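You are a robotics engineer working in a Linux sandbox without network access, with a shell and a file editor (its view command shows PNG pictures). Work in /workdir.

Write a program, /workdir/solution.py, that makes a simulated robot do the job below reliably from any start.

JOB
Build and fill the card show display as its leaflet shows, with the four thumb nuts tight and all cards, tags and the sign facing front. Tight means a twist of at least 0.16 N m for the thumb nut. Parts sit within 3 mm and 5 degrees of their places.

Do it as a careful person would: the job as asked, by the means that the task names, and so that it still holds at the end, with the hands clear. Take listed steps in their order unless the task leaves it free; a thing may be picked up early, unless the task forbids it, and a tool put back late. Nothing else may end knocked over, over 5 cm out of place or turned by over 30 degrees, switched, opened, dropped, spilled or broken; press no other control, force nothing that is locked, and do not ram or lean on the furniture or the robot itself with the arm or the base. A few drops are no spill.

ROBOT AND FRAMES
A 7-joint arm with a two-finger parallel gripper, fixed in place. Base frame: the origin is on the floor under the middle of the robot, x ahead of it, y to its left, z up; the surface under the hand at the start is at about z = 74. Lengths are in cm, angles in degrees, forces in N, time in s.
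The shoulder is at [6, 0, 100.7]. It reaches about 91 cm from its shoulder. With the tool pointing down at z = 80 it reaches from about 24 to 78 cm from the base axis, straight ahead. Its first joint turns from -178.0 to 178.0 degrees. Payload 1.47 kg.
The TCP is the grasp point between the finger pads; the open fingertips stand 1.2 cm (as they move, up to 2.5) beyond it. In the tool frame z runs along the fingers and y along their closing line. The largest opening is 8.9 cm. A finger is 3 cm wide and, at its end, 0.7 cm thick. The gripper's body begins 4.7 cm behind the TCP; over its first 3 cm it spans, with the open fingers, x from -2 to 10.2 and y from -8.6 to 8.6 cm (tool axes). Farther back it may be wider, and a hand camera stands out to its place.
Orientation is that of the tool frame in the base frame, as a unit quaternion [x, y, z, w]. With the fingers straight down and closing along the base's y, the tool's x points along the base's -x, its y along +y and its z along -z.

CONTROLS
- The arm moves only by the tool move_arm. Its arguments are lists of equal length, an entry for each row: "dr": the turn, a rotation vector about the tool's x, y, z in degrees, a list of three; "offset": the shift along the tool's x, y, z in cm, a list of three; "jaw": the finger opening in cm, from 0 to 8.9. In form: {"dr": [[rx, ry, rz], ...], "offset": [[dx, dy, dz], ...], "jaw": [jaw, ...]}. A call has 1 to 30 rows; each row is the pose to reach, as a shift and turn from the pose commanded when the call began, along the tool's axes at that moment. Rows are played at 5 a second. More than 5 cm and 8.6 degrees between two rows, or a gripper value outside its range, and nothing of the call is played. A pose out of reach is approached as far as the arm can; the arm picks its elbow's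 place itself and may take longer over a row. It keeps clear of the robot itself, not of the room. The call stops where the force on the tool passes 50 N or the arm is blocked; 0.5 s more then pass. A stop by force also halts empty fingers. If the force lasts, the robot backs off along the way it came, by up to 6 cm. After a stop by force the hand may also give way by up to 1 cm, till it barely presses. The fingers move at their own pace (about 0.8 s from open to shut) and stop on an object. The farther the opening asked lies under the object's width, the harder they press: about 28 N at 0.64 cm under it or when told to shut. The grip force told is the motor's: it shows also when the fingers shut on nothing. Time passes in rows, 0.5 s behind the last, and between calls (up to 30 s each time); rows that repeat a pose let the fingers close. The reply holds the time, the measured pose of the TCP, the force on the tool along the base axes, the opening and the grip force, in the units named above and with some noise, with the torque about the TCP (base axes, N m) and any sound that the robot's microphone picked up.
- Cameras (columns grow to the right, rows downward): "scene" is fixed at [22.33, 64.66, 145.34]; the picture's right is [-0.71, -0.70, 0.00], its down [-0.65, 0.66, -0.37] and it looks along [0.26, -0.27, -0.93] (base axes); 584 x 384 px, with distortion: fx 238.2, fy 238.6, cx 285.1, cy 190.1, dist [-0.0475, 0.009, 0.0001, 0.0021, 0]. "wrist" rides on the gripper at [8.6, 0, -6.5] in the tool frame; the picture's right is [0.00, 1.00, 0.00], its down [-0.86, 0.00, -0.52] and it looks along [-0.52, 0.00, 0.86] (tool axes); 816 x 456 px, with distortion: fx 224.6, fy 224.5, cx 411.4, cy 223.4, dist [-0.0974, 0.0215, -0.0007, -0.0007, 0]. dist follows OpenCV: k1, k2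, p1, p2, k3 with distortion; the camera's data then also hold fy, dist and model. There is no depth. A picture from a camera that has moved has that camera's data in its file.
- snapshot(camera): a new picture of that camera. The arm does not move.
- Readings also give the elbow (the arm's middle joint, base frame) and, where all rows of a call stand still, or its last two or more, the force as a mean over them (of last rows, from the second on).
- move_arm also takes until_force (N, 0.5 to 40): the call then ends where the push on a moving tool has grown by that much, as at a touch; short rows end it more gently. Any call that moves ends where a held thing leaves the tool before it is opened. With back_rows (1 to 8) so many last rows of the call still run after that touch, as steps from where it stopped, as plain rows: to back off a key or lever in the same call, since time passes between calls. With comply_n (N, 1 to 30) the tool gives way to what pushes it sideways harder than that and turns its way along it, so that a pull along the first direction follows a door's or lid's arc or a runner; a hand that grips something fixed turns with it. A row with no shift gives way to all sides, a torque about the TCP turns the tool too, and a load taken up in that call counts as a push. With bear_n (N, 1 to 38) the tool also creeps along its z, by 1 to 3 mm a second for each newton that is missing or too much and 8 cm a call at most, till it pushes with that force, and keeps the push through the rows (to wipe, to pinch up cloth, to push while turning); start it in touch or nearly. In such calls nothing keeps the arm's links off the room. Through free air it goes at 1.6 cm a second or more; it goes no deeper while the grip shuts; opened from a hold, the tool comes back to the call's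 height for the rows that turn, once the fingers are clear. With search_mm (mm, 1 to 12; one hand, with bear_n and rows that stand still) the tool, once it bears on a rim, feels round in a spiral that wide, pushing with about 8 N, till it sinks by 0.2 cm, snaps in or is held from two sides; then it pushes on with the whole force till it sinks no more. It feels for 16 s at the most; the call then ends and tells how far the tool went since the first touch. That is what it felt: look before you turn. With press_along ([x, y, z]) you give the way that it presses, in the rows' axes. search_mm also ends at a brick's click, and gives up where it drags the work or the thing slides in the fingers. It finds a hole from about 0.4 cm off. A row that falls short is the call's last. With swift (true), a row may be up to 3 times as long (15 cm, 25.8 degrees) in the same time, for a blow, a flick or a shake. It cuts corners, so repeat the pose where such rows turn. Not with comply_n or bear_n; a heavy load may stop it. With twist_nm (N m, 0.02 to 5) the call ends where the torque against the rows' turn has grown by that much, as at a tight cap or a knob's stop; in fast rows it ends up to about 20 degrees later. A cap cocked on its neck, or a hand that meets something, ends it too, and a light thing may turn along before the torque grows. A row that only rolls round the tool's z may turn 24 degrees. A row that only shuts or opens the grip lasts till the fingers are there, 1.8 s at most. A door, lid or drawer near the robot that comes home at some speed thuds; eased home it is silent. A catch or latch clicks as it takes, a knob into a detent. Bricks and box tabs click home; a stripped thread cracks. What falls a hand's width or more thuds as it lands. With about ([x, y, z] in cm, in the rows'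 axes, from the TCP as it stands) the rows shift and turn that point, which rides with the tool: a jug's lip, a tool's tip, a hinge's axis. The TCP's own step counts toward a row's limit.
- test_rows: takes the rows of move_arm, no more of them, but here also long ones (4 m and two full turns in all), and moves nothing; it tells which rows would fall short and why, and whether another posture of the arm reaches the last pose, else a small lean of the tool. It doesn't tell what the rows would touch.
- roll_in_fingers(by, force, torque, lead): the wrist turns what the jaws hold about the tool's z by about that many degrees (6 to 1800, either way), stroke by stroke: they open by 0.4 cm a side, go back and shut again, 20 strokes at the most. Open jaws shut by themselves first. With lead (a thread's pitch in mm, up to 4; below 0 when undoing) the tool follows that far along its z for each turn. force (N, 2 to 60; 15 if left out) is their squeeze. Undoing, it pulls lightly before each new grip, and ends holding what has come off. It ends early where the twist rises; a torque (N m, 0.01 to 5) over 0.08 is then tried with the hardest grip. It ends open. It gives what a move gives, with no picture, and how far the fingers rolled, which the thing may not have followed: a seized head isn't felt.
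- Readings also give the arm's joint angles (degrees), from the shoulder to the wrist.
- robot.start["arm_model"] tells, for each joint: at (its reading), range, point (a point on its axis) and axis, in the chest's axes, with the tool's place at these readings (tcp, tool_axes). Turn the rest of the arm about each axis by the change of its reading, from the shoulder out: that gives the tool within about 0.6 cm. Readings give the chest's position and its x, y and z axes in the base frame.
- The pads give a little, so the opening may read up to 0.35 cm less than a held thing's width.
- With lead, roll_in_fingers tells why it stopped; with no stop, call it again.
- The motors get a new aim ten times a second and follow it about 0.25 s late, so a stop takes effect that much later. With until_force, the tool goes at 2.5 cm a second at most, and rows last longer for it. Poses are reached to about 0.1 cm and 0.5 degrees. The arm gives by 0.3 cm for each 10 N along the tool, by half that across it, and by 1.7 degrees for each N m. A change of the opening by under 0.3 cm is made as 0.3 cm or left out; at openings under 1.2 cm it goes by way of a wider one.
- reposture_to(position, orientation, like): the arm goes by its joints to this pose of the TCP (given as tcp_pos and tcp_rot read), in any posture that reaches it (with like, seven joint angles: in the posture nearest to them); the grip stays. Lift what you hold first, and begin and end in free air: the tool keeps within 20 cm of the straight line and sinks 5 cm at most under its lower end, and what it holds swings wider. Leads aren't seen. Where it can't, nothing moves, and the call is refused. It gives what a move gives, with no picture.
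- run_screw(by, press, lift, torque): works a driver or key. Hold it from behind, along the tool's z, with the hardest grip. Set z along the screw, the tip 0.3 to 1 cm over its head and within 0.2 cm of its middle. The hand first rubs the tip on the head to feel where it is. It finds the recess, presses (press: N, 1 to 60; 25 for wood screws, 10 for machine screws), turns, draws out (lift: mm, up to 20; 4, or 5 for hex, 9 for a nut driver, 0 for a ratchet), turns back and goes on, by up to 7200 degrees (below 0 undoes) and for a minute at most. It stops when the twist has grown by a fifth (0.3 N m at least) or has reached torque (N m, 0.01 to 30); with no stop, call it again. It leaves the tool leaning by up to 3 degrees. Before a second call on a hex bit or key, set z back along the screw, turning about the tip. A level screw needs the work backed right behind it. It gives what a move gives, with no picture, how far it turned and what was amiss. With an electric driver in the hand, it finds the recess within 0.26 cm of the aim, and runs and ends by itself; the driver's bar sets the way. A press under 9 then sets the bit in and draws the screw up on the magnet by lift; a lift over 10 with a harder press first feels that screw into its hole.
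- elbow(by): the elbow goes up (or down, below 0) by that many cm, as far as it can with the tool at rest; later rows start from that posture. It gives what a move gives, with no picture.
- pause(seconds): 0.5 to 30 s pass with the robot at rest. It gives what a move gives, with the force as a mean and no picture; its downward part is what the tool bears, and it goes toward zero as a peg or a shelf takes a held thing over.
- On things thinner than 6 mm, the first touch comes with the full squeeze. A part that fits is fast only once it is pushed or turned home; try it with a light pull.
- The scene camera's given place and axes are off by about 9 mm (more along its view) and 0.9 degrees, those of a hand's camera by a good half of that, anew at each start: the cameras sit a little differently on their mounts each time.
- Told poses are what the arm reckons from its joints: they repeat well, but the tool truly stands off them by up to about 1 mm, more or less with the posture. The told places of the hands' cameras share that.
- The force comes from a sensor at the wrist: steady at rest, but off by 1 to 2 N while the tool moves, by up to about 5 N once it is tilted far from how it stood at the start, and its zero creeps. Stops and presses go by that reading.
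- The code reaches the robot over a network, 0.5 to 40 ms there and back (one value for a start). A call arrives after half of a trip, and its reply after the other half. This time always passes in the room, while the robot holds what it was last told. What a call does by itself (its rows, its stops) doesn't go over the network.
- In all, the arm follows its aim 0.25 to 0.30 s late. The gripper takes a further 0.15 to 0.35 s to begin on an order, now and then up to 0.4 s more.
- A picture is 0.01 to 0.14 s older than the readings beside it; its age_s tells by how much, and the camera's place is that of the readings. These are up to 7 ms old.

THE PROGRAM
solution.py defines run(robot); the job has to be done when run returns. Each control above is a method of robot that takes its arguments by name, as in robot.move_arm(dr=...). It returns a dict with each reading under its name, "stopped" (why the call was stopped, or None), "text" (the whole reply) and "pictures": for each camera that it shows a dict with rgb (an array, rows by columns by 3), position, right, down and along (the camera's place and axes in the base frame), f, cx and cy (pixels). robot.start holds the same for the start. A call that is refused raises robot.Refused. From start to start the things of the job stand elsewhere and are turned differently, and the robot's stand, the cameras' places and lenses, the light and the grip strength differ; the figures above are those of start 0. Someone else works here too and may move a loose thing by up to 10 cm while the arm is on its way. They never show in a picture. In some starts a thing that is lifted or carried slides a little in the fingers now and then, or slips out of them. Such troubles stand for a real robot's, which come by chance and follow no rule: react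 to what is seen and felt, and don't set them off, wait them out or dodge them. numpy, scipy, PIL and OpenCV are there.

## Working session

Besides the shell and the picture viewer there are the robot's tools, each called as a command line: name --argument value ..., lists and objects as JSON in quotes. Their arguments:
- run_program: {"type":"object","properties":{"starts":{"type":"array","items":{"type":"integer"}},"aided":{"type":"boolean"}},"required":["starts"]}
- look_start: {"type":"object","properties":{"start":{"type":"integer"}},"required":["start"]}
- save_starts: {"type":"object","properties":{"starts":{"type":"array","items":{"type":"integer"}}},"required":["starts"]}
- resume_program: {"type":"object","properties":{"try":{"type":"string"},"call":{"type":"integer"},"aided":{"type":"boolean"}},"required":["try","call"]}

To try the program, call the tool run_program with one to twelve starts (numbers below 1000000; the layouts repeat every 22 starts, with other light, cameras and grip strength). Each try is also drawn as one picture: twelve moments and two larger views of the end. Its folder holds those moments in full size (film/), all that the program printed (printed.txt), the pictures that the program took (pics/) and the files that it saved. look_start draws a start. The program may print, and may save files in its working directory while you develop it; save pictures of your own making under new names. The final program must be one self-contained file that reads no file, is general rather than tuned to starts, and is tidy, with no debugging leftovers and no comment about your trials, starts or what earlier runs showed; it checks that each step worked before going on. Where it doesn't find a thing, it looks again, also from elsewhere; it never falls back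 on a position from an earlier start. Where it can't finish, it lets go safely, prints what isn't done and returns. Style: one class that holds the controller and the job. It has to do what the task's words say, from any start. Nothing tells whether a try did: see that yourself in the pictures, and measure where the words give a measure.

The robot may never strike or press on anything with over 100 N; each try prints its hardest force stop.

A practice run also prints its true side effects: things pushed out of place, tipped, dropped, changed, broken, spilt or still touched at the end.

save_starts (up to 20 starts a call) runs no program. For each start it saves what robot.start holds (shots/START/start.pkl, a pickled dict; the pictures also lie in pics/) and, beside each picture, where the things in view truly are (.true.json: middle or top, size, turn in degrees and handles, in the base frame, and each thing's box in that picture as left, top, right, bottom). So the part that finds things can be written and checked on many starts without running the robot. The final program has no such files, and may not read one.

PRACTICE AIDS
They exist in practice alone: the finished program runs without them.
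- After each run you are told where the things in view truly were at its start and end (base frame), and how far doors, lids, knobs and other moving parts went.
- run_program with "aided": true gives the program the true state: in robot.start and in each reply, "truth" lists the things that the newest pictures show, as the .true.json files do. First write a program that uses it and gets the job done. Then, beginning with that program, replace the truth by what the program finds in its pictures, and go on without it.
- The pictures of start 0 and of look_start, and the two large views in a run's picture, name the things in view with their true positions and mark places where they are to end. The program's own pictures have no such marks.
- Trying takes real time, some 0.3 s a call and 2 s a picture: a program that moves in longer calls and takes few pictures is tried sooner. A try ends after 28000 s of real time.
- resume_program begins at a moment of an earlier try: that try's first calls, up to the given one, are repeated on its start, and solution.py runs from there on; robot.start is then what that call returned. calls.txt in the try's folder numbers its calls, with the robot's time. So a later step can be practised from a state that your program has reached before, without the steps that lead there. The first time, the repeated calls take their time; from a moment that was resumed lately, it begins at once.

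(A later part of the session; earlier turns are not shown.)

```bash
cd /workdir && ls . src dev runs && wc -l src/* dev/* && cat src/10_head* src/20_shapes*
```

```text
.:
dev
pics
runs
shots
solution.py
src
start0
view

dev:
ba.py
base.py
build.sh
cam.py
cl.sh
debug.py
delta0.npy
ed.py
leaf.py
lg.sh
m1.py
m2.py
m3.py
m4.py
main.py
meas.py
mont.py
off.py
overview.py
overview.txt
overview2.py
plan.py
r1.py
r2.py
t.py
x1.py

runs:
002_start1
004_start0
005_start0
006_start0
006_start1
006_start10
006_start2
006_start3
006_start4
006_start5
006_start6
006_start7
006_start8
006_start9
007_start0
007_start6
008_start0
009_start0
010_start0
011_start0
011_start2
011_start8
012_start0
012_start2
012_start8
012_start9

src:
10_head.py
20_shapes.py
30_motion.py
40_vision.py
50_find.py
60_hand.py
   140 src/10_head.py
   178 src/20_shapes.py
   228 src/30_motion.py
   223 src/40_vision.py
   191 src/50_find.py
   225 src/60_hand.py
    27 dev/ba.py
    66 dev/base.py
     5 dev/build.sh
    38 dev/cam.py
     3 dev/cl.sh
    32 dev/debug.py
     1 dev/delta0.npy
    11 dev/ed.py
     8 dev/leaf.py
     3 dev/lg.sh
    15 dev/m1.py
    31 dev/m2.py
    18 dev/m3.py
    12 dev/m4.py
  1185 dev/main.py
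    90 dev/meas.py
     6 dev/mont.py
    57 dev/off.py
    15 dev/overview.py
   408 dev/overview.txt
    11 dev/overview2.py
    22 dev/plan.py
     7 dev/r1.py
    21 dev/r2.py
    11 dev/t.py
    28 dev/x1.py
  3316 total
"""Builds and fills the card show display as its leaflet shows.

Lengths are in cm, angles in degrees, poses are 4 x 4 matrices. Every part is a small model of
edges and boxes. Its origin is the middle of its foot, x runs along it, z is up, and its front
faces -y. The models are fitted to pictures of the hand camera, both where the parts stand and
while they are held, so each part is aimed at its seat from what one picture shows of the two.
"""
import itertools
from types import SimpleNamespace

import cv2
import numpy as np
from numpy.linalg import inv, norm
from scipy import fft
from scipy.optimize import linear_sum_assignment
from scipy.spatial.transform import Rotation

X, Y, Z = np.eye(3)

OPEN = 8.9
TABLE = 74.0
SURVEY_HEIGHT = 110.0
ARM_SPAN = 64.0
TRAY_TOP = 0.9
LEAFLET_LEAN = 28.5
PLINTH_TOP = 2.2
GRIP_HEIGHT = {"tag": 1.7, "sign": 1.5}
ENTRY = {"side": 1.4, "rail": 3.2, "nut": 1.0, "card": 1.6, "tag": 1.0, "sign": 1.0}
TAPS = ((0, 0), (0, 0), (0.1, 0), (-0.1, 0), (0, 0.08), (0, -0.08), (0.2, 0), (-0.2, 0), (0.1, 0.1), (-0.1, -0.1), (0.1, -0.1), (-0.1, 0.1), (0.3, 0), (-0.3, 0))
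HOLDER_DEPTH = {"side": 1.2, "card": 1.6, "tag": 1.2, "sign": 1.2}

SIZES = {
    "plinth": (30.0, 20.0, 2.2), "side": (9.0, 1.2, 7.6), "rail": (28.4, 2.8, 2.2),
    "nut": (2.5, 2.5, 1.5), "card": (8.0, 0.6, 13.6), "tag": (3.4, 0.3, 4.2),
    "sign": (11.0, 0.3, 3.0),
}
STUDS = ((-3.0, 3.6), (3.0, 7.6))
STUD_LENGTH = 3.2
STUD_SPAN = 12.8
CARD_HOLDERS = [(-6.2, -11.5 + 4.6 * i) for i in range(6)]
TAG_HOLDERS = [(5.8, -11.5 + 6.0 * i) for i in range(3)]
SIGN_HOLDER = (5.6, 8.5)
SIDE_HOLDERS = [(-2.0, -7.0), (-2.0, 7.0)]
COLOURS = {
    "red card": (190, 35, 40), "blue card": (35, 65, 160), "yellow card": (210, 185, 35),
    "green card": (40, 130, 60), "purple card": (105, 45, 150), "orange card": (210, 105, 35),
    "teal tag": (50, 165, 150), "pink tag": (225, 115, 165), "white tag": (200, 200, 195),
}

# The leaflet's steps: the part, its kind, what carries it, and its x and y there.
STEPS = (
    ("left side", "side", "plinth", -STUD_SPAN, 4.2),
    ("right side", "side", "plinth", STUD_SPAN, 4.2),
    ("lower rail", "rail", "plinth", 0.0, 1.2),
    ("lower left nut", "nut", "lower rail", -STUD_SPAN, 0.0),
    ("lower right nut", "nut", "lower rail", STUD_SPAN, 0.0),
    ("upper rail", "rail", "plinth", 0.0, 7.2),
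    ("upper left nut", "nut", "upper rail", -STUD_SPAN, 0.0),
    ("upper right nut", "nut", "upper rail", STUD_SPAN, 0.0),
    ("teal tag", "tag", "upper rail", 0.0, 0.0),
    ("pink tag", "tag", "lower rail", 0.0, 0.0),
    ("white tag", "tag", "plinth", 0.0, -4.5),
    ("sign", "sign", "plinth", 0.0, -8.2),
    ("blue card", "card", "plinth", 6.5, -4.5),
    ("red card", "card", "plinth", -6.5, -4.5),
    ("green card", "card", "lower rail", 6.5, 0.0),
    ("yellow card", "card", "lower rail", -6.5, 0.0),
    ("orange card", "card", "upper rail", 6.5, 0.0),
    ("purple card", "card", "upper rail", -6.5, 0.0),
)


class DisplayBuilder:
    """The controller and the job. A step that can't go on raises RuntimeError."""

    def __init__(self, robot):
        self.robot = robot
        self.now = robot.start
        self.jaw = OPEN
        self.table = TABLE
        self.shapes = self.make_shapes()
        self.things = []
        self.named = {}
        self.held = None
        self.grip = None
        self.mount_error = np.eye(4)
        self.read_arm(robot.start)
        self.aim = self.tool()
        self.mount = inv(self.tool()) @ self.make_view(robot.start["pictures"]["wrist"]).told

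    # ------------------------------------------------------------------ poses

    @staticmethod
    def pose(x=0.0, y=0.0, z=0.0, yaw=0.0, pitch=0.0, roll=0.0):
        matrix = np.eye(4)
        matrix[:3, :3] = Rotation.from_euler("ZYX", [yaw, pitch, roll], degrees=True).as_matrix()
        matrix[:3, 3] = x, y, z
        return matrix

    @staticmethod
    def twists(steps):
        """Poses for rows of a shift and a rotation vector."""
        steps = np.asarray(steps, float)
        matrices = np.tile(np.eye(4), steps.shape[:-1] + (1, 1))
        matrices[..., :3, :3] = Rotation.from_rotvec(steps[..., 3:], degrees=True).as_matrix()
        matrices[..., :3, 3] = steps[..., :3]
        return matrices

    @staticmethod
    def between(start, goal):
        """The shift and the rotation vector from one pose to another, in the first one's axes."""
        step = inv(start) @ goal
        return np.r_[step[:3, 3], Rotation.from_matrix(step[:3, :3]).as_rotvec(degrees=True)]

    @staticmethod
    def carry(pose, points):
        return points @ pose[:3, :3].T + pose[:3, 3]

    @staticmethod
    def shifted(pose, shift):
        moved = pose.copy()
        moved[:3, 3] += shift
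        return moved

    @staticmethod
    def wrap(angle):
        return (angle + 180.0) % 360.0 - 180.0

    @staticmethod
    def yaw_of(pose):
        return np.degrees(np.arctan2(pose[1, 0], pose[0, 0]))

    def hand(self, point, heading, tilt=0.0):
        """A tool pose that points down, the camera facing heading; tilt lifts the camera."""
        return self.pose(*point, heading, tilt) @ self.pose(pitch=180.0)

    @staticmethod
    def heading_of(tool):
        return np.degrees(np.arctan2(-tool[0, 1], tool[1, 1]))

    # ------------------------------------------------------------------ models
    # An edge sample is a row of: point, direction, the normals of its two faces, the widths of
    # these faces, and 1 where the first face is known to be the brighter side.

    @staticmethod
    def line(start, end, first, second, widths, bright=0.0):
        start, end = np.array(start, float), np.array(end, float)
        length = norm(end - start)
        count = int(np.clip(length / 0.3, 1, 8 + length))
        along = 0.5 + ((np.arange(count) + 0.5) / count - 0.5) * max(0.3, 1.0 - 0.2 / length)
        rest = np.r_[(end - start) / length, first, second, widths, bright]
        return np.c_[start + along[:, None] * (end - start), np.tile(rest, (count, 1))]

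    def box_edges(self, low, high):
        corners, size, axes = np.array([low, high], float), np.subtract(high, low), np.eye(3)
        edges = []
        for along, a, b in itertools.product(range(3), (0, 1), (0, 1)):
            i, j = (along + 1) % 3, (along + 2) % 3
            ends = corners.copy()
            ends[:, i], ends[:, j] = corners[a, i], corners[b, j]
            edges.append(self.line(*ends, axes[i] * (2 * a - 1), axes[j] * (2 * b - 1),
                                   (size[j], size[i])))
        return np.vstack(edges)

    def slot_edges(self, x, y, z, length, width):
        middle, edges = np.array([x, y, z]), []
        for along, across in ((length * X / 2, width * Y / 2), (width * Y / 2, length * X / 2)):
            for side in (across, -across):
                edges.append(self.line(middle + side - along, middle + side + along, Z,
                                       -side / norm(side), (9.0, 9.0), 1.0))
        return np.vstack(edges)

    @staticmethod
    def ring_edges(x, z, radius, count, up=1.0, hole=False):
        angles = np.linspace(0.0, 2 * np.pi, count, endpoint=False)
        out = np.c_[np.cos(angles), np.sin(angles), np.zeros(count)]
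        return np.c_[out * radius + [x, 0.0, z], np.cross(Z, out), np.tile(up * Z, (count, 1)),
                     -out if hole else out,
                     np.tile([9.0, 9.0, 1.0] if hole else [radius, 1.5, 0.0], (count, 1))]

    def side_edges(self):
        outline = [(-4.5, 0.0), (-4.5, 3.6), (1.5, 3.6), (1.5, 7.6), (4.5, 7.6), (4.5, 0.0)]
        corners = np.array([(x, 0.0, z) for x, z in outline])
        runs = np.roll(corners, -1, axis=0) - corners
        lengths = norm(runs, axis=1)
        normals = np.cross(runs, Y) / lengths[:, None]
        edges = []
        for i, corner in enumerate(corners):
            for face in (Y, -Y):
                edges.append(self.line(corner + 0.6 * face, corner + runs[i] + 0.6 * face,
                                       normals[i], face, (1.2, 3.0)))
            if i != 2:
                edges.append(self.line(corner - 0.6 * Y, corner + 0.6 * Y, normals[i],
                                       normals[i - 1], (lengths[i], lengths[i - 1])))
        return np.vstack(edges)

    def make_shapes(self):
        """Each kind's edges, solid boxes and round posts (x, y, z, height, radius)."""
        def block(size, x=0.0, y=0.0, z=0.0):
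            return (x - size[0] / 2, y - size[1] / 2, z), (x + size[0] / 2, y + size[1] / 2, z + size[2])

        def shape(boxes, more=(), posts=(), outline=None):
            edges = [self.box_edges(*box) for box in boxes] if outline is None else [outline]
            return SimpleNamespace(edges=np.vstack(edges + list(more)), posts=np.reshape(posts, (-1, 5)),
                                   boxes=np.array(boxes, float))

        def row(y):
            return [self.slot_edges(x, y, 2.2, length, width)
                    for x, length, width in ((-6.5, 8.14, 0.74), (0.0, 3.54, 0.42), (6.5, 8.14, 0.74))]

        shapes = {kind: shape([block(SIZES[kind])]) for kind in ("card", "tag", "sign")}
        shapes["plinth"] = shape(
            [block(SIZES["plinth"])],
            row(-4.5) + [self.slot_edges(0.0, -8.2, 2.2, 11.14, 0.42)]
            + [self.slot_edges(x, 4.2, 2.2, 1.3, 9.1) for x in (-STUD_SPAN, STUD_SPAN)])
        shapes["rail"] = shape(
            [block(SIZES["rail"])],
            row(0.0) + [self.ring_edges(x, 2.2, 0.37, 12, hole=True) for x in (-STUD_SPAN, STUD_SPAN)])
        shapes["side"] = shape(
            [block((9.0, 1.2, 3.6)), block((3.0, 1.2, 7.6), 3.0)]
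            + [block((0.5, 0.5, STUD_LENGTH), x, z=z) for x, z in STUDS],
            posts=[(x, 0.0, z, STUD_LENGTH, 0.29) for x, z in STUDS], outline=self.side_edges())
        shapes["nut"] = shape(
            [block((1.8, 1.8, 1.5))],
            [self.ring_edges(0.0, 0.0, 1.25, 28, up=-1.0), self.ring_edges(0.0, 1.5, 0.3, 14, hole=True)],
            posts=[(0.0, 0.0, 0.0, 1.5, 1.25)], outline=self.ring_edges(0.0, 1.5, 1.25, 28))
        board = block((24.0, 30.0, TRAY_TOP))
        shapes["kit tray"] = shape(
            [board] + [block((2.8, 10.6, 1.2), x, y, TRAY_TOP) for x, y in SIDE_HOLDERS])
        shapes["card tray"] = shape(
            [board, block((10.0, 27.0, 1.6), -6.2, 0.0, TRAY_TOP),
             block((12.4, 1.9, 1.2), *SIGN_HOLDER, TRAY_TOP)]
            + [block((5.0, 1.9, 1.2), x, y, TRAY_TOP) for x, y in TAG_HOLDERS],
            [self.slot_edges(x, y, TRAY_TOP + 1.6, 8.2, 0.8) for x, y in CARD_HOLDERS])
        shapes["leaflet"] = shape([block((42.4, 0.1, 30.0))])
        return shapes

    @staticmethod
    def fingertip(opening):
        """How far the fingertips stand beyond the TCP; the fingers swing on 5.5 cm links."""
        return np.sqrt(5.5 ** 2 - (opening / 2 - 0.9) ** 2) - 3.0

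    def hand_boxes(self, opening):
        """The fingers, the gripper's body, the wrist and, last, the camera, in the tool's axes."""
        tip, half = self.fingertip(opening), opening / 2
        boxes = []
        for wide, thick, back, front in ((1.55, 0.75, 1.9, 0.0), (1.55, 1.1, 3.8, 1.9),
                                         (1.9, 2.1, 5.2, 3.6), (1.9, 3.5, 7.0, 5.0)):
            boxes.append(((-wide, half, tip - back), (wide, half + thick, tip - front)))
            boxes.append(((-wide, -half - thick, tip - back), (wide, -half, tip - front)))
        return np.array(boxes + [((-3.9, -5.6, -15.0), (3.9, 5.6, -6.9)),
                                 ((-4.8, -4.8, -29.0), (4.8, 4.8, -15.0)),
                                 ((4.0, -2.8, -11.0), (10.6, 2.8, -4.7))])

    def new_thing(self, kind, pose, name=None):
        return SimpleNamespace(kind=kind, shape=self.shapes[kind], pose=pose, name=name,
                               carrier=None, members=())

    def carried(self, thing):
        """All that a thing carries, directly or not."""
        parts = [t for t in self.standing() if t.carrier is thing]
        return parts + [other for part in parts for other in self.carried(part)]

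    def group(self, thing, parts):
        """A thing and some parts that stand square on it, as one rigid thing."""
        whole, edges, boxes, posts = self.new_thing(thing.kind, thing.pose), [], [], []
        whole.members = [thing] + parts
        for member in whole.members:
            pose, shape = inv(thing.pose) @ member.pose, member.shape
            turned = (shape.edges[:, 3:12].reshape(-1, 3, 3) @ pose[:3, :3].T).reshape(-1, 9)
            edges.append(np.c_[self.carry(pose, shape.edges[:, :3]), turned, shape.edges[:, 12:]])
            boxes.append(np.sort(self.carry(pose, shape.boxes), axis=1))
            posts.append(np.c_[self.carry(pose, shape.posts[:, :3]), shape.posts[:, 3:]])
        whole.shape = SimpleNamespace(edges=np.vstack(edges), boxes=np.vstack(boxes), posts=np.vstack(posts))
        return whole

    def relocate(self, thing, pose):
        """Gives a thing a new pose; what it carries goes along."""
        for part in self.carried(thing):
            part.pose = pose @ inv(thing.pose) @ part.pose
        thing.pose = pose

    def add_thing(self, thing, name=None):
        self.things.append(thing)
        if name:
            thing.name = name
            self.named[name] = thing
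        return thing

    def standing(self, *but):
        """The known things that are not in the hand."""
        return [t for t in self.things if t is not self.held and all(t is not b for b in but)]

    def solids(self, placed):
        """Middles, axes and half sizes of the boxes of some (boxes, pose) pairs."""
        middles = np.vstack([self.carry(pose, boxes.mean(1)) for boxes, pose in placed])
        axes = np.vstack([np.tile(pose[:3, :3], (len(boxes), 1, 1)) for boxes, pose in placed])
        halves = np.vstack([(boxes[:, 1] - boxes[:, 0]) / 2 for boxes, _ in placed])
        return middles, axes, halves

    def clearance(self, tools, opening, load=None, but=()):
        """The least gap between the hand with its load (boxes, grip) and the known things."""
        slab = np.array([((-150.0, -150.0, -9.0), (150.0, 150.0, 0.0))])
        world = [(t.shape.boxes, t.pose) for t in self.standing(*but)]
        middle, axes, half = self.solids(world + [(slab, self.pose(z=self.table))])
        own = self.solids([(self.hand_boxes(opening), np.eye(4))] + ([load] if load else []))
        gaps = []
        for tool in tools:
            own_axes = tool[:3, :3] @ own[1]
            apart = middle[None] - self.carry(tool, own[0])[:, None]
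            cosines = np.abs(np.einsum("aki,bkj->abij", own_axes, axes))
            first = (np.abs(np.einsum("aki,abk->abi", own_axes, apart)) - own[2][:, None]
                     - np.einsum("abij,bj->abi", cosines, half))
            second = (np.abs(np.einsum("bkj,abk->abj", axes, apart)) - half[None]
                      - np.einsum("abij,ai->abj", cosines, own[2]))
            gaps.append(np.maximum(first.max(2), second.max(2)).min())
        return np.array(gaps)
```

```bash
cd /workdir && cat src/30_motion* src/40_vision*
```

```text
    # ------------------------------------------------------------------ the arm

    def read_arm(self, start):
        model, chest = start["arm_model"], np.eye(4)
        chest[:3, :3], chest[:3, 3] = np.transpose(start["chest axes"]), start["chest position"]
        self.rest_angles = np.array(model["at"], float)
        self.joint_points = self.carry(chest, np.array(model["point"], float))
        self.joint_axes = np.array(model["axis"], float) @ chest[:3, :3].T
        self.joint_axes /= norm(self.joint_axes, axis=1)[:, None]
        tool = self.pose(*model["tcp"])
        tool[:3, :3] = Rotation.from_matrix(np.transpose(model["tool_axes"])).as_matrix()
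        self.rest_tool = chest @ tool
        self.shoulder = self.joint_points[1]
        wrist = self.carry(inv(self.rest_tool), self.joint_points[5])
        self.wrist_back, self.wrist_aside = -wrist[2], norm(wrist[:2])

    def forward(self, angles):
        """The tool's pose at these joint angles, and its change per radian of each joint."""
        turns = Rotation.from_rotvec(self.joint_axes * (angles - self.rest_angles)[:, None],
                                     degrees=True).as_matrix()
        chain, points, axes = np.eye(4), [], []
        for turn, point, axis in zip(turns, self.joint_points, self.joint_axes):
            points.append(self.carry(chain, point))
            axes.append(chain[:3, :3] @ axis)
            link = np.eye(4)
            link[:3, :3], link[:3, 3] = turn, point - turn @ point
            chain = chain @ link
        tool, axes = chain @ self.rest_tool, np.array(axes)
        return tool, np.vstack([np.cross(axes, tool[:3, 3] - np.array(points)).T, 30.0 * axes.T])

    def posture(self, tool):
        """Joint angles for a tool pose with the elbow up, or None."""
        if self.stretch(tool) > ARM_SPAN:
            return None
        angles = np.array([self.bearing(tool), 12.0, 0.0, 105.0, 0.0, 80.0, self.wrist_roll(tool)])
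        ease = np.array([1.0, 1.0, 0.05, 1.0, 1.0, 1.0, 1.0])
        for _ in range(60):
            reached, slopes = self.forward(angles)
            turn = Rotation.from_matrix(tool[:3, :3] @ reached[:3, :3].T).as_rotvec()
            miss = np.r_[tool[:3, 3] - reached[:3, 3], 30.0 * turn]
            if norm(miss) < 0.05:
                return self.wrap(angles)
            slopes = slopes * ease
            step = np.degrees(ease * (slopes.T @ np.linalg.solve(slopes @ slopes.T + np.eye(6), miss)))
            angles = angles + step * min(1.0, 15.0 / np.abs(step).max())
            angles[3] = np.clip(angles[3], 30.0, 165.0)
        return None

    def stretch(self, tool):
        """How far the wrist is from the shoulder at a tool pose."""
        x, y, z = (self.shoulder - tool[:3, 3]) @ tool[:3, :3]
        return np.hypot(np.hypot(x, y) - self.wrist_aside, z + self.wrist_back)

    def bearing(self, pose):
        x, y = pose[:2, 3] - self.shoulder[:2]
        return np.degrees(np.arctan2(y, x))

    def distance(self, pose):
        return norm(pose[:2, 3] - self.shoulder[:2])

    def around(self, bearing, distance, height):
        angle = np.radians(bearing)
        return np.r_[self.shoulder[:2] + distance * np.array([np.cos(angle), np.sin(angle)]), height]

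    def wrist_roll(self, tool):
        """About what the last joint reads at a tool pose; it is 0 with the camera facing in."""
        return self.wrap(self.bearing(tool) - self.heading_of(tool) - 180.0)

    def within_reach(self, tool, span=ARM_SPAN - 0.5):
        """The pose, drawn in toward the robot as far as the arm needs."""
        inward = -(self.around(self.bearing(tool), 1.0, 0.0) - self.around(0.0, 0.0, 0.0))
        while self.stretch(tool) > span and self.distance(tool) > 25.0:
            tool = self.shifted(tool, 0.25 * inward)
        return tool

    # ------------------------------------------------------------------ motion

    def tool(self):
        pose = self.pose(*self.now["tcp_pos"])
        pose[:3, :3] = Rotation.from_quat(self.now["tcp_rot"]).as_matrix()
        return pose

    def opening(self):
        return self.now["gripper_width"]

    def call(self, control, **arguments):
        try:
            reply = getattr(self.robot, control)(**arguments)
        except self.robot.Refused as refusal:
            raise RuntimeError(f"{control} was refused: {refusal}") from refusal
        if "tcp_pos" in reply:
            self.now = reply
        if control not in ("move_arm", "pause", "snapshot"):
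            self.aim = self.tool()
        return reply

    def rows(self, steps, **options):
        """Plays rows of a shift and a turn; tells whether something stopped them.

        The joints stick a little, so the commanded pose (aim) is reckoned from the rows and only
        drawn part of the way toward each reading.
        """
        steps = np.asarray(steps, float)
        reply = self.call("move_arm", offset=steps[:, :3].tolist(), dr=steps[:, 3:].tolist(),
                          jaw=[float(self.jaw)] * len(steps), **options)
        self.aim = self.aim @ self.twists(steps[-1])
        lag = self.between(self.aim, self.tool())
        lost = reply["stopped"] or norm(lag[:3]) > 0.25 or norm(lag[3:]) > 1.0
        self.aim = self.aim @ self.twists(lag * (1.0 if lost else 0.35))
        return bool(reply["stopped"])

    def follow(self, way, **options):
        """Moves through closely spaced poses; tells whether something stopped the arm."""
        way = list(way) + [way[-1]]
        while way:
            start, steps = self.aim, []
            while way and len(steps) < 30:
                step = self.between(start, way[0])
                last = steps[-1] if steps else np.zeros(6)
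                if steps and norm(step[3:]) > 150.0:
                    break
                excess = max(norm((step - last)[:3]) / 4.5, norm((step - last)[3:]) / 8.2)
                if excess > 1.0:
                    step = last + (step - last) / np.ceil(excess)
                else:
                    way.pop(0)
                steps.append(step)
            if self.rows(steps, **options):
                return True
            if way and norm(self.between(self.tool(), start @ self.twists(steps[-1]))[:3]) > 5.0:
                return True
        return False

    def straight(self, start, goal, pace=2.0):
        step = self.between(start, goal)
        count = int(np.ceil(max(norm(step[:3]) / pace, norm(step[3:]) / 6.0, 1.0)))
        return list(start @ self.twists(np.outer(np.arange(1, count + 1) / count, step)))

    def move(self, goal, pace=2.0, **options):
        return self.follow(self.straight(self.aim, goal, pace), **options)

    def home_in(self, goal, shift=0.07, turn=0.35):
        """Moves a short way through free air, till the tool reads close to its goal."""
        for _ in range(4):
            miss = self.between(self.tool(), goal)
            if norm(miss[:3]) < shift and norm(miss[3:]) < turn:
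                return
            if self.move(goal):
                raise RuntimeError("the hand met something")
        if norm(self.between(self.tool(), goal)[:3]) > 0.4:
            raise RuntimeError("the arm doesn't reach its goal")

    def slide(self, shift, pace, **options):
        return self.move(self.shifted(self.aim, shift), pace, **options)

    def set_jaw(self, opening):
        self.jaw = opening
        self.rows(np.zeros((2, 6)))

    def load(self):
        return None if self.held is None else (self.held.shape.boxes, self.grip)

    def arc(self, start, goal, turn):
        """Poses round the robot from start to goal while the heading changes by turn."""
        ends = np.array([[self.bearing(p), self.distance(p), p[2, 3]] for p in (start, goal)])
        heading = self.heading_of(start)
        lean = self.pose(yaw=-heading) @ self.shifted(start, -start[:3, 3])
        last_lean = self.pose(yaw=-heading - turn) @ self.shifted(goal, -goal[:3, 3])
        tip = self.between(lean, last_lean)
        length = norm((ends[1] - ends[0]) * [np.radians(ends[:, 1].max()), 1.0, 1.0])
        count = int(np.ceil(max(length / 3.0, (abs(turn) + norm(tip)) / 7.0, 1.0)))
        return [self.pose(*self.around(*(ends[0] + part * (ends[1] - ends[0]))), heading + part * turn)
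                @ lean @ self.twists(part * tip) for part in np.arange(1, count + 1) / count]

    def route(self, goal):
        """The simplest way to goal that keeps the hand and its load clear of the known things."""
        start, angles = self.aim, self.posture(goal)
        if angles is None:
            raise RuntimeError("a place is out of reach")
        rolls = [joint + self.wrap(self.wrist_roll(tool) - joint)
                 for tool, joint in ((start, self.now["joint angles"][6]), (goal, angles[6]))]
        turn = self.bearing(goal) - self.bearing(start) - (rolls[1] - rolls[0])
        opening = max(self.jaw, self.opening())
        end_gaps = self.clearance([start, goal], opening, self.load())
        options = itertools.product((0.0, 4.0, 9.0, 14.0, 20.0, 26.0), *[(0.0, 7.0, -7.0, 14.0, -14.0)] * 2)
        best = None
        for rise, *asides in sorted(options, key=lambda o: o[0] + 1.5 * (abs(o[1]) + abs(o[2]))):
            height = max(start[2, 3], goal[2, 3]) + rise
            if height > 122.0 and rise:
                continue
            first, last = [self.shifted(tool, aside * self.pose(yaw=self.heading_of(tool))[:3, 0])
                           for tool, aside in zip((start, goal), asides)]
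            stops = [start, first] + [self.shifted(p, (height - p[2, 3]) * Z) for p in (first, last)]
            stops = [start] + [self.within_reach(p, ARM_SPAN) for p in stops[1:] + [last]] + [goal]
            way = []
            for leg, (a, b) in enumerate(zip(stops, stops[1:])):
                if leg == 2:
                    way += self.arc(a, b, turn)
                elif norm(a - b) > 0.01:
                    way += self.straight(a, b, 2.5) + [b] * (leg < 2)
            way = [self.within_reach(p, ARM_SPAN) for p in way]
            points = np.array([p[:3, 3] for p in way])
            wanted = np.minimum.reduce([np.full(len(way), 2.0)] + [
                gap - 0.15 + 0.1 * norm(points - tool[:3, 3], axis=1)
                for gap, tool in zip(end_gaps, (start, goal))])
            gaps = self.clearance(way, opening, self.load())
            lack = (wanted - gaps).max()
            if lack <= 0.0:
                return way
            if gaps.min() > min(0.5, end_gaps.min() - 0.15) and (best is None or lack < best[0]):
                best = lack, way
        if best is None:
            raise RuntimeError("no free way to the next place")
        return best[1]

    def travel(self, goal):
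        if self.follow(self.route(goal)):
            raise RuntimeError("the arm was stopped on its way")
        self.home_in(goal, 0.25, 1.0)

    def unwind(self, bearing):
        """Puts the arm in its plain elbow-up posture, high above the table."""
        start = self.tool()
        self.move(self.within_reach(self.shifted(start, max(0.0, SURVEY_HEIGHT - start[2, 3]) * Z)), 3.0)
        goal = self.hand(self.around(bearing, 50.0, SURVEY_HEIGHT), bearing + 180.0, 20.0)
        self.call("reposture_to", position=goal[:3, 3].tolist(), like=self.posture(goal).tolist(),
                  orientation=Rotation.from_matrix(goal[:3, :3]).as_quat().tolist())

    # ------------------------------------------------------------------ pictures

    def look(self):
        """A picture of the hand camera, taken at rest."""
        self.call("pause", seconds=0.5)
        return self.make_view(self.call("snapshot", camera="wrist")["pictures"]["wrist"])

    def make_view(self, picture):
        told = self.pose(*picture["position"])
        told[:3, :3] = Rotation.from_matrix(
            np.transpose([picture[axis] for axis in ("right", "down", "along")])).as_matrix()
        image = cv2.GaussianBlur(np.asarray(picture["rgb"], np.float32), (0, 0), 0.6)
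        grain = np.median(norm(image[1:, ::4] - image[:-1, ::4], axis=2))
        return SimpleNamespace(
            told=told, image=image, faint=max(4.0, 2.2 * grain), edge_maps={},
            focal=np.array([picture["f"], picture.get("fy", picture["f"])]),
            middle=np.array([picture["cx"], picture["cy"]]) - 0.5, dist=picture.get("dist", np.zeros(5)),
            tool=self.tool(), opening=self.opening(), held=self.held, grip=self.grip)

    def camera(self, view):
        return view.told @ self.mount_error

    def project(self, view, points):
        """Pixels of points; those beside or behind the camera land far outside the picture."""
        local = self.carry(inv(self.camera(view)), points)
        depth = np.maximum(local[..., 2], 1e-6)
        x, y = local[..., 0] / depth, local[..., 1] / depth
        k1, k2, p1, p2, k3 = view.dist
        r2 = np.minimum(x * x + y * y, 5.0)
        scale = 1.0 + r2 * (k1 + r2 * (k2 + r2 * k3))
        bent = np.stack([x * scale + 2 * p1 * x * y + p2 * (r2 + 2 * x * x),
                         y * scale + p1 * (r2 + 2 * y * y) + 2 * p2 * x * y], -1)
        return np.where((r2 < 5.0)[..., None], bent * view.focal + view.middle, -1e4)

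    @staticmethod
    def sample(image, pixels):
        pixels = np.asarray(pixels, np.float32)
        return cv2.remap(image, pixels[..., 0], pixels[..., 1], cv2.INTER_LINEAR)

    def hidden(self, view, points, thing):
        """Which points the hand, the thing itself or other known things hide."""
        placed = [(self.hand_boxes(view.opening)[:-1], view.tool), (thing.shape.boxes, thing.pose)]
        placed += [(t.shape.boxes, view.tool @ view.grip if t is view.held else t.pose)
                   for t in self.things if all(t is not own for own in (thing, *thing.members))]
        middle, axes, half = self.solids(placed)
        half = half - 0.03
        half[:len(placed[0][0])] += [0.15, 0.06, 0.15]
        eye = np.einsum("bki,bk->bi", axes, self.camera(view)[:3, 3] - middle)[:, None]
        rays = (points[None] - middle[:, None]) @ axes - eye
        rays[np.abs(rays) < 1e-9] = 1e-9
        near, far = (-half[:, None] - eye) / rays, (half[:, None] - eye) / rays
        enter, leave = np.minimum(near, far).max(2), np.maximum(near, far).min(2)
        return ((enter < leave) & (enter < 1.0) & (enter > 0.0)).any(0)

    def seen_edges(self, thing, view):
        """A thing's edge samples that a view shows: points, pixels, normals and bright sides."""
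        eye = self.carry(inv(thing.pose), self.camera(view)[:3, 3])
        edges = [thing.shape.edges]
        for *foot, height, radius in thing.shape.posts:
            toward = (eye - foot) * [1.0, 1.0, 0.0]
            span = max(norm(toward), 1.01 * radius)
            toward, cosine = toward / span, radius / span
            for side in (1.0, -1.0):
                rim = foot + radius * (cosine * toward
                                       + side * np.sqrt(1 - cosine ** 2) * np.cross(Z, toward))
                edges.append(self.line(rim, rim + height * Z, toward, -toward, (9.0, 9.0)))
        edges = np.vstack(edges)
        sight = eye - edges[:, :3]
        span = norm(sight, axis=1)
        facing = np.c_[(sight * edges[:, 6:9]).sum(1), (sight * edges[:, 9:12]).sum(1)] / span[:, None]
        thin = (facing * edges[:, 12:14]).min(1) * view.focal[0] / span < 2.5
        endwise = np.abs((sight * edges[:, 3:6]).sum(1)) / span > 0.985
        edges = edges[(facing.max(1) > 0.02) & ~((facing.min(1) > 0.0) & thin) & ~endwise]
        points = self.carry(thing.pose, edges[:, :3])
        pixels = self.project(view, points)
        keep = ((pixels > 4.0) & (pixels < np.array(view.image.shape[1::-1]) - 5.0)).all(1)
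        keep[keep] = ~self.hidden(view, points[keep], thing)
        edges, points, pixels = edges[keep], points[keep], pixels[keep]
        along = self.project(view, points + 0.01 * edges[:, 3:6] @ thing.pose[:3, :3].T) - pixels
        normals = along[:, ::-1] * [-1.0, 1.0] / np.maximum(norm(along, axis=1), 1e-9)[:, None]
        outward = self.project(view, points + 0.01 * edges[:, 9:12] @ thing.pose[:3, :3].T) - pixels
        return points, pixels, normals, -np.sign((outward * normals).sum(1)) * edges[:, 14]

    def nearest_edges(self, view, pixels, normals, bright, radius):
        """How far along each normal the picture has an edge, and that edge's contrast."""
        steps = np.arange(-radius - 1.0, radius + 1.01, 0.25)
        lines = pixels[:, None] + steps[None, :, None] * normals[:, None]
        along = (normals[:, ::-1] * [-1.0, 1.0])[:, None]
        profiles = sum(self.sample(view.image, lines + k * along) for k in (-1.0, 0.0, 1.0)) / 3.0
        slopes, steps = profiles[:, 4:] - profiles[:, :-4], steps[2:-2]
        contrast = norm(slopes, axis=2) * (slopes.sum(2) * bright[:, None] >= 0.0)
        inner = contrast[:, 1:-1]
        peaks = inner * ((inner >= contrast[:, 2:]) & (inner > contrast[:, :-2]))
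        best = (np.sqrt(peaks) * np.exp(-0.85 * (steps[1:-1] / radius) ** 2)).argmax(1)
        index = np.arange(len(best))
        before, peak, after = (contrast[index, best + k] for k in range(3))
        nudge = np.clip(0.5 * (before - after) / np.minimum(before - 2 * peak + after, -1e-6), -0.5, 0.5)
        return steps[best + 1] + 0.25 * nudge, peaks[index, best]

    @staticmethod
    def edge_field(image, faint, blur):
        """Edge strength (at most 1) and doubled edge direction, as two channels."""
        gx, gy = (cv2.Sobel(image, cv2.CV_32F, *order, scale=0.125) for order in ((1, 0), (0, 1)))
        xx, yy, xy = (cv2.GaussianBlur(product.sum(2), (0, 0), 0.7) for product in (gx * gx, gy * gy, gx * gy))
        field = np.dstack([xx - yy, 2 * xy]) / (xx + yy + (1.5 * faint) ** 2)[..., None]
        return cv2.GaussianBlur(field.astype(np.float32), (0, 0), blur)

    # ------------------------------------------------------------------ fitting

    def sweep(self, thing, views, reach, count, about=None, blur=1.0):
        """Moves a thing to the best pose on a grid of shifts and turns of the frame about."""
        about = thing.pose if about is None else about
        grid = [np.linspace(-r, r, n) if r else [0.0] for r, n in zip(reach, count)]
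        steps = np.stack(np.meshgrid(*grid, indexing="ij"), -1).reshape(-1, 6)
        moves = about @ self.twists(steps) @ inv(about)
        score, total = np.zeros(len(moves)), 1
        for view in views:
            points, _, normals, _ = self.seen_edges(thing, view)
            skip = 1 + len(points) // 150
            points, normals = points[::skip], normals[::skip]
            if blur not in view.edge_maps:
                view.edge_maps[blur] = self.edge_field(view.image, view.faint, blur)
            doubled = np.c_[normals[:, 0] ** 2 - normals[:, 1] ** 2, 2 * normals.prod(1)]
            total += len(points)
            for first in range(0, len(moves) * bool(len(points)), 2000):
                part = moves[first:first + 2000]
                moved = points @ part[:, :3, :3].transpose(0, 2, 1) + part[:, None, :3, 3]
                found = self.sample(view.edge_maps[blur], self.project(view, moved))
                score[first:first + 2000] += (found * doubled).sum((1, 2))
        score = score / total - 0.01 * norm(steps / np.maximum(reach, 1e-6), axis=1)
        thing.pose = moves[score.argmax()] @ thing.pose

    def fit(self, thing, views, spread, about=None, radii=(2.5, 1.5, 1.5), calibrate=False):
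        """Fits a thing's pose to its edges; spread is how far it may be off in the frame about."""
        about = thing.pose.copy() if about is None else about
        spread = np.r_[spread, [0.8] * 3 * calibrate, [1.0] * 3 * calibrate]
        first_pose, first_error, state = thing.pose, self.mount_error, np.zeros(len(spread))
        for radius in radii:
            slopes, misses, weights = [np.zeros((0, len(state)))], [[]], [[]]
            for view in views:
                points, pixels, normals, bright = self.seen_edges(thing, view)
                if not len(points):
                    continue
                offsets, contrast = self.nearest_edges(view, pixels, normals, bright, radius)
                pull = np.stack([((self.project(view, points + 0.01 * axis) - pixels) * normals).sum(1)
                                 for axis in (X, Y, Z)], 1) / 0.01
                columns = []
                for frame, sign in [(about, 1.0)] + [(self.camera(view), -1.0)] * calibrate:
                    local, arm = sign * pull @ frame[:3, :3], self.carry(inv(frame), points)
                    columns += [local, np.radians(np.cross(arm, local))]
                slopes.append(np.hstack(columns))
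                misses.append(offsets)
                weights.append((contrast > view.faint) * np.minimum(1.0, contrast / 25.0) / 0.6 ** 2)
            slopes, misses, weights = np.vstack(slopes), np.hstack(misses), np.hstack(weights)
            step = np.zeros(len(state))
            for softness in (0.6, 0.35, 0.25):
                trust = weights / (1.0 + ((misses - slopes @ step) / (softness * radius)) ** 2)
                step = np.linalg.solve(slopes.T @ (slopes * trust[:, None]) + np.diag(spread ** -2.0),
                                       slopes.T @ (trust * misses) - state / spread ** 2)
            state += step
            thing.pose = about @ self.twists(state[:6]) @ inv(about) @ first_pose
            if calibrate:
                self.mount_error = first_error @ self.twists(state[6:])
        return self.support(thing, views)

    def support(self, thing, views):
        """The share of a thing's visible edges that the pictures bear out."""
        found, total = 0.0, 0
        for view in views:
            points, pixels, normals, bright = self.seen_edges(thing, view)
            if len(points):
                offsets, contrast = self.nearest_edges(view, pixels, normals, bright, 1.5)
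                _, crosswise = self.nearest_edges(view, pixels, normals[:, ::-1] * [-1.0, 1.0],
                                                  0.0 * bright, 0.5)
                found += ((np.abs(offsets) < 0.8) & (contrast > np.maximum(view.faint, 1.5 * crosswise))).sum()
                total += len(points)
        return found / max(total, 20)

    def spots(self, shape, foot, views, middle, radius, turns, cell, count):
        """The likeliest poses of a shape that stands at height foot, from its tops' edges."""
        level = shape.edges[np.abs(shape.edges[:, 5]) < 0.1]
        tops = {top: level[np.abs(level[:, 2] - top) < 0.01]
                for top in (shape.boxes[0, 1, 2], shape.boxes[:, 1, 2].max())}
        tops = {top: edges for top, edges in tops.items() if len(edges)}
        size = fft.next_fast_len(int(2 * (radius + norm(level[:, :2], axis=1).max()) / cell) + 2)
        ticks = (np.arange(2 * size) - size - 0.5) * cell / 2
        spectra = {}
        for (number, view), top in itertools.product(enumerate(views), tops):
            pixels = self.project(view, np.stack(np.broadcast_arrays(
                middle[0] + ticks[None], middle[1] + ticks[:, None], foot + top), -1))
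            inside = self.sample(np.ones(view.image.shape[:2], np.float32), pixels) > 0.99
            field = self.edge_field(self.sample(view.image, pixels), view.faint, 1.2)
            field *= cv2.erode(inside.astype(np.uint8), np.ones((9, 9), np.uint8))[..., None]
            field = cv2.resize(field, (size, size), interpolation=cv2.INTER_AREA)
            spectra[number, top] = fft.fft2(field[..., 0] + 1j * field[..., 1])
        best, best_turn = np.full((size, size), -1.0), np.zeros((size, size))
        for turn in turns:
            turned, templates = self.pose(yaw=turn)[:2, :2].T, {}
            for top, edges in tops.items():
                cells = np.rint(edges[:, :2] @ turned / cell).astype(int) % size
                template = np.zeros((size, size), np.complex64)
                np.add.at(template, (cells[:, 1], cells[:, 0]), -((edges[:, 3:5] @ turned) @ [1, 1j]) ** 2)
                templates[top] = np.conj(fft.fft2(template))
            for number in range(len(views)):
                score = fft.ifft2(sum(spectra[number, top] * templates[top] for top in tops)).real
                best_turn[score > best] = turn
                best = np.maximum(best, score)
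        ticks = (np.arange(size) - size / 2) * cell
        best[np.hypot(ticks[None], ticks[:, None]) > radius] = -1.0
        poses = []
        for _ in range(count):
            row, column = np.unravel_index(best.argmax(), best.shape)
            poses.append(self.pose(middle[0] + ticks[column], middle[1] + ticks[row], foot,
                                   best_turn[row, column]))
            best[np.hypot(ticks[None] - ticks[column], ticks[:, None] - ticks[row]) < 5 * cell] = -1.0
        return poses

    def settle(self, thing, views, slack=0.6, turn=3.0):
        """Refits an upright thing that is within slack and turn of where it is thought to be."""
        count = 2 * int(np.ceil(slack / 0.15)) + 1
        self.sweep(thing, views, (slack, slack, 0, 0, 0, turn), (count, count, 1, 1, 1, 2 * int(turn) + 1))
        return self.fit(thing, views, (0.3, 0.3, 0.04, 0.1, 0.1, 2.0))
```

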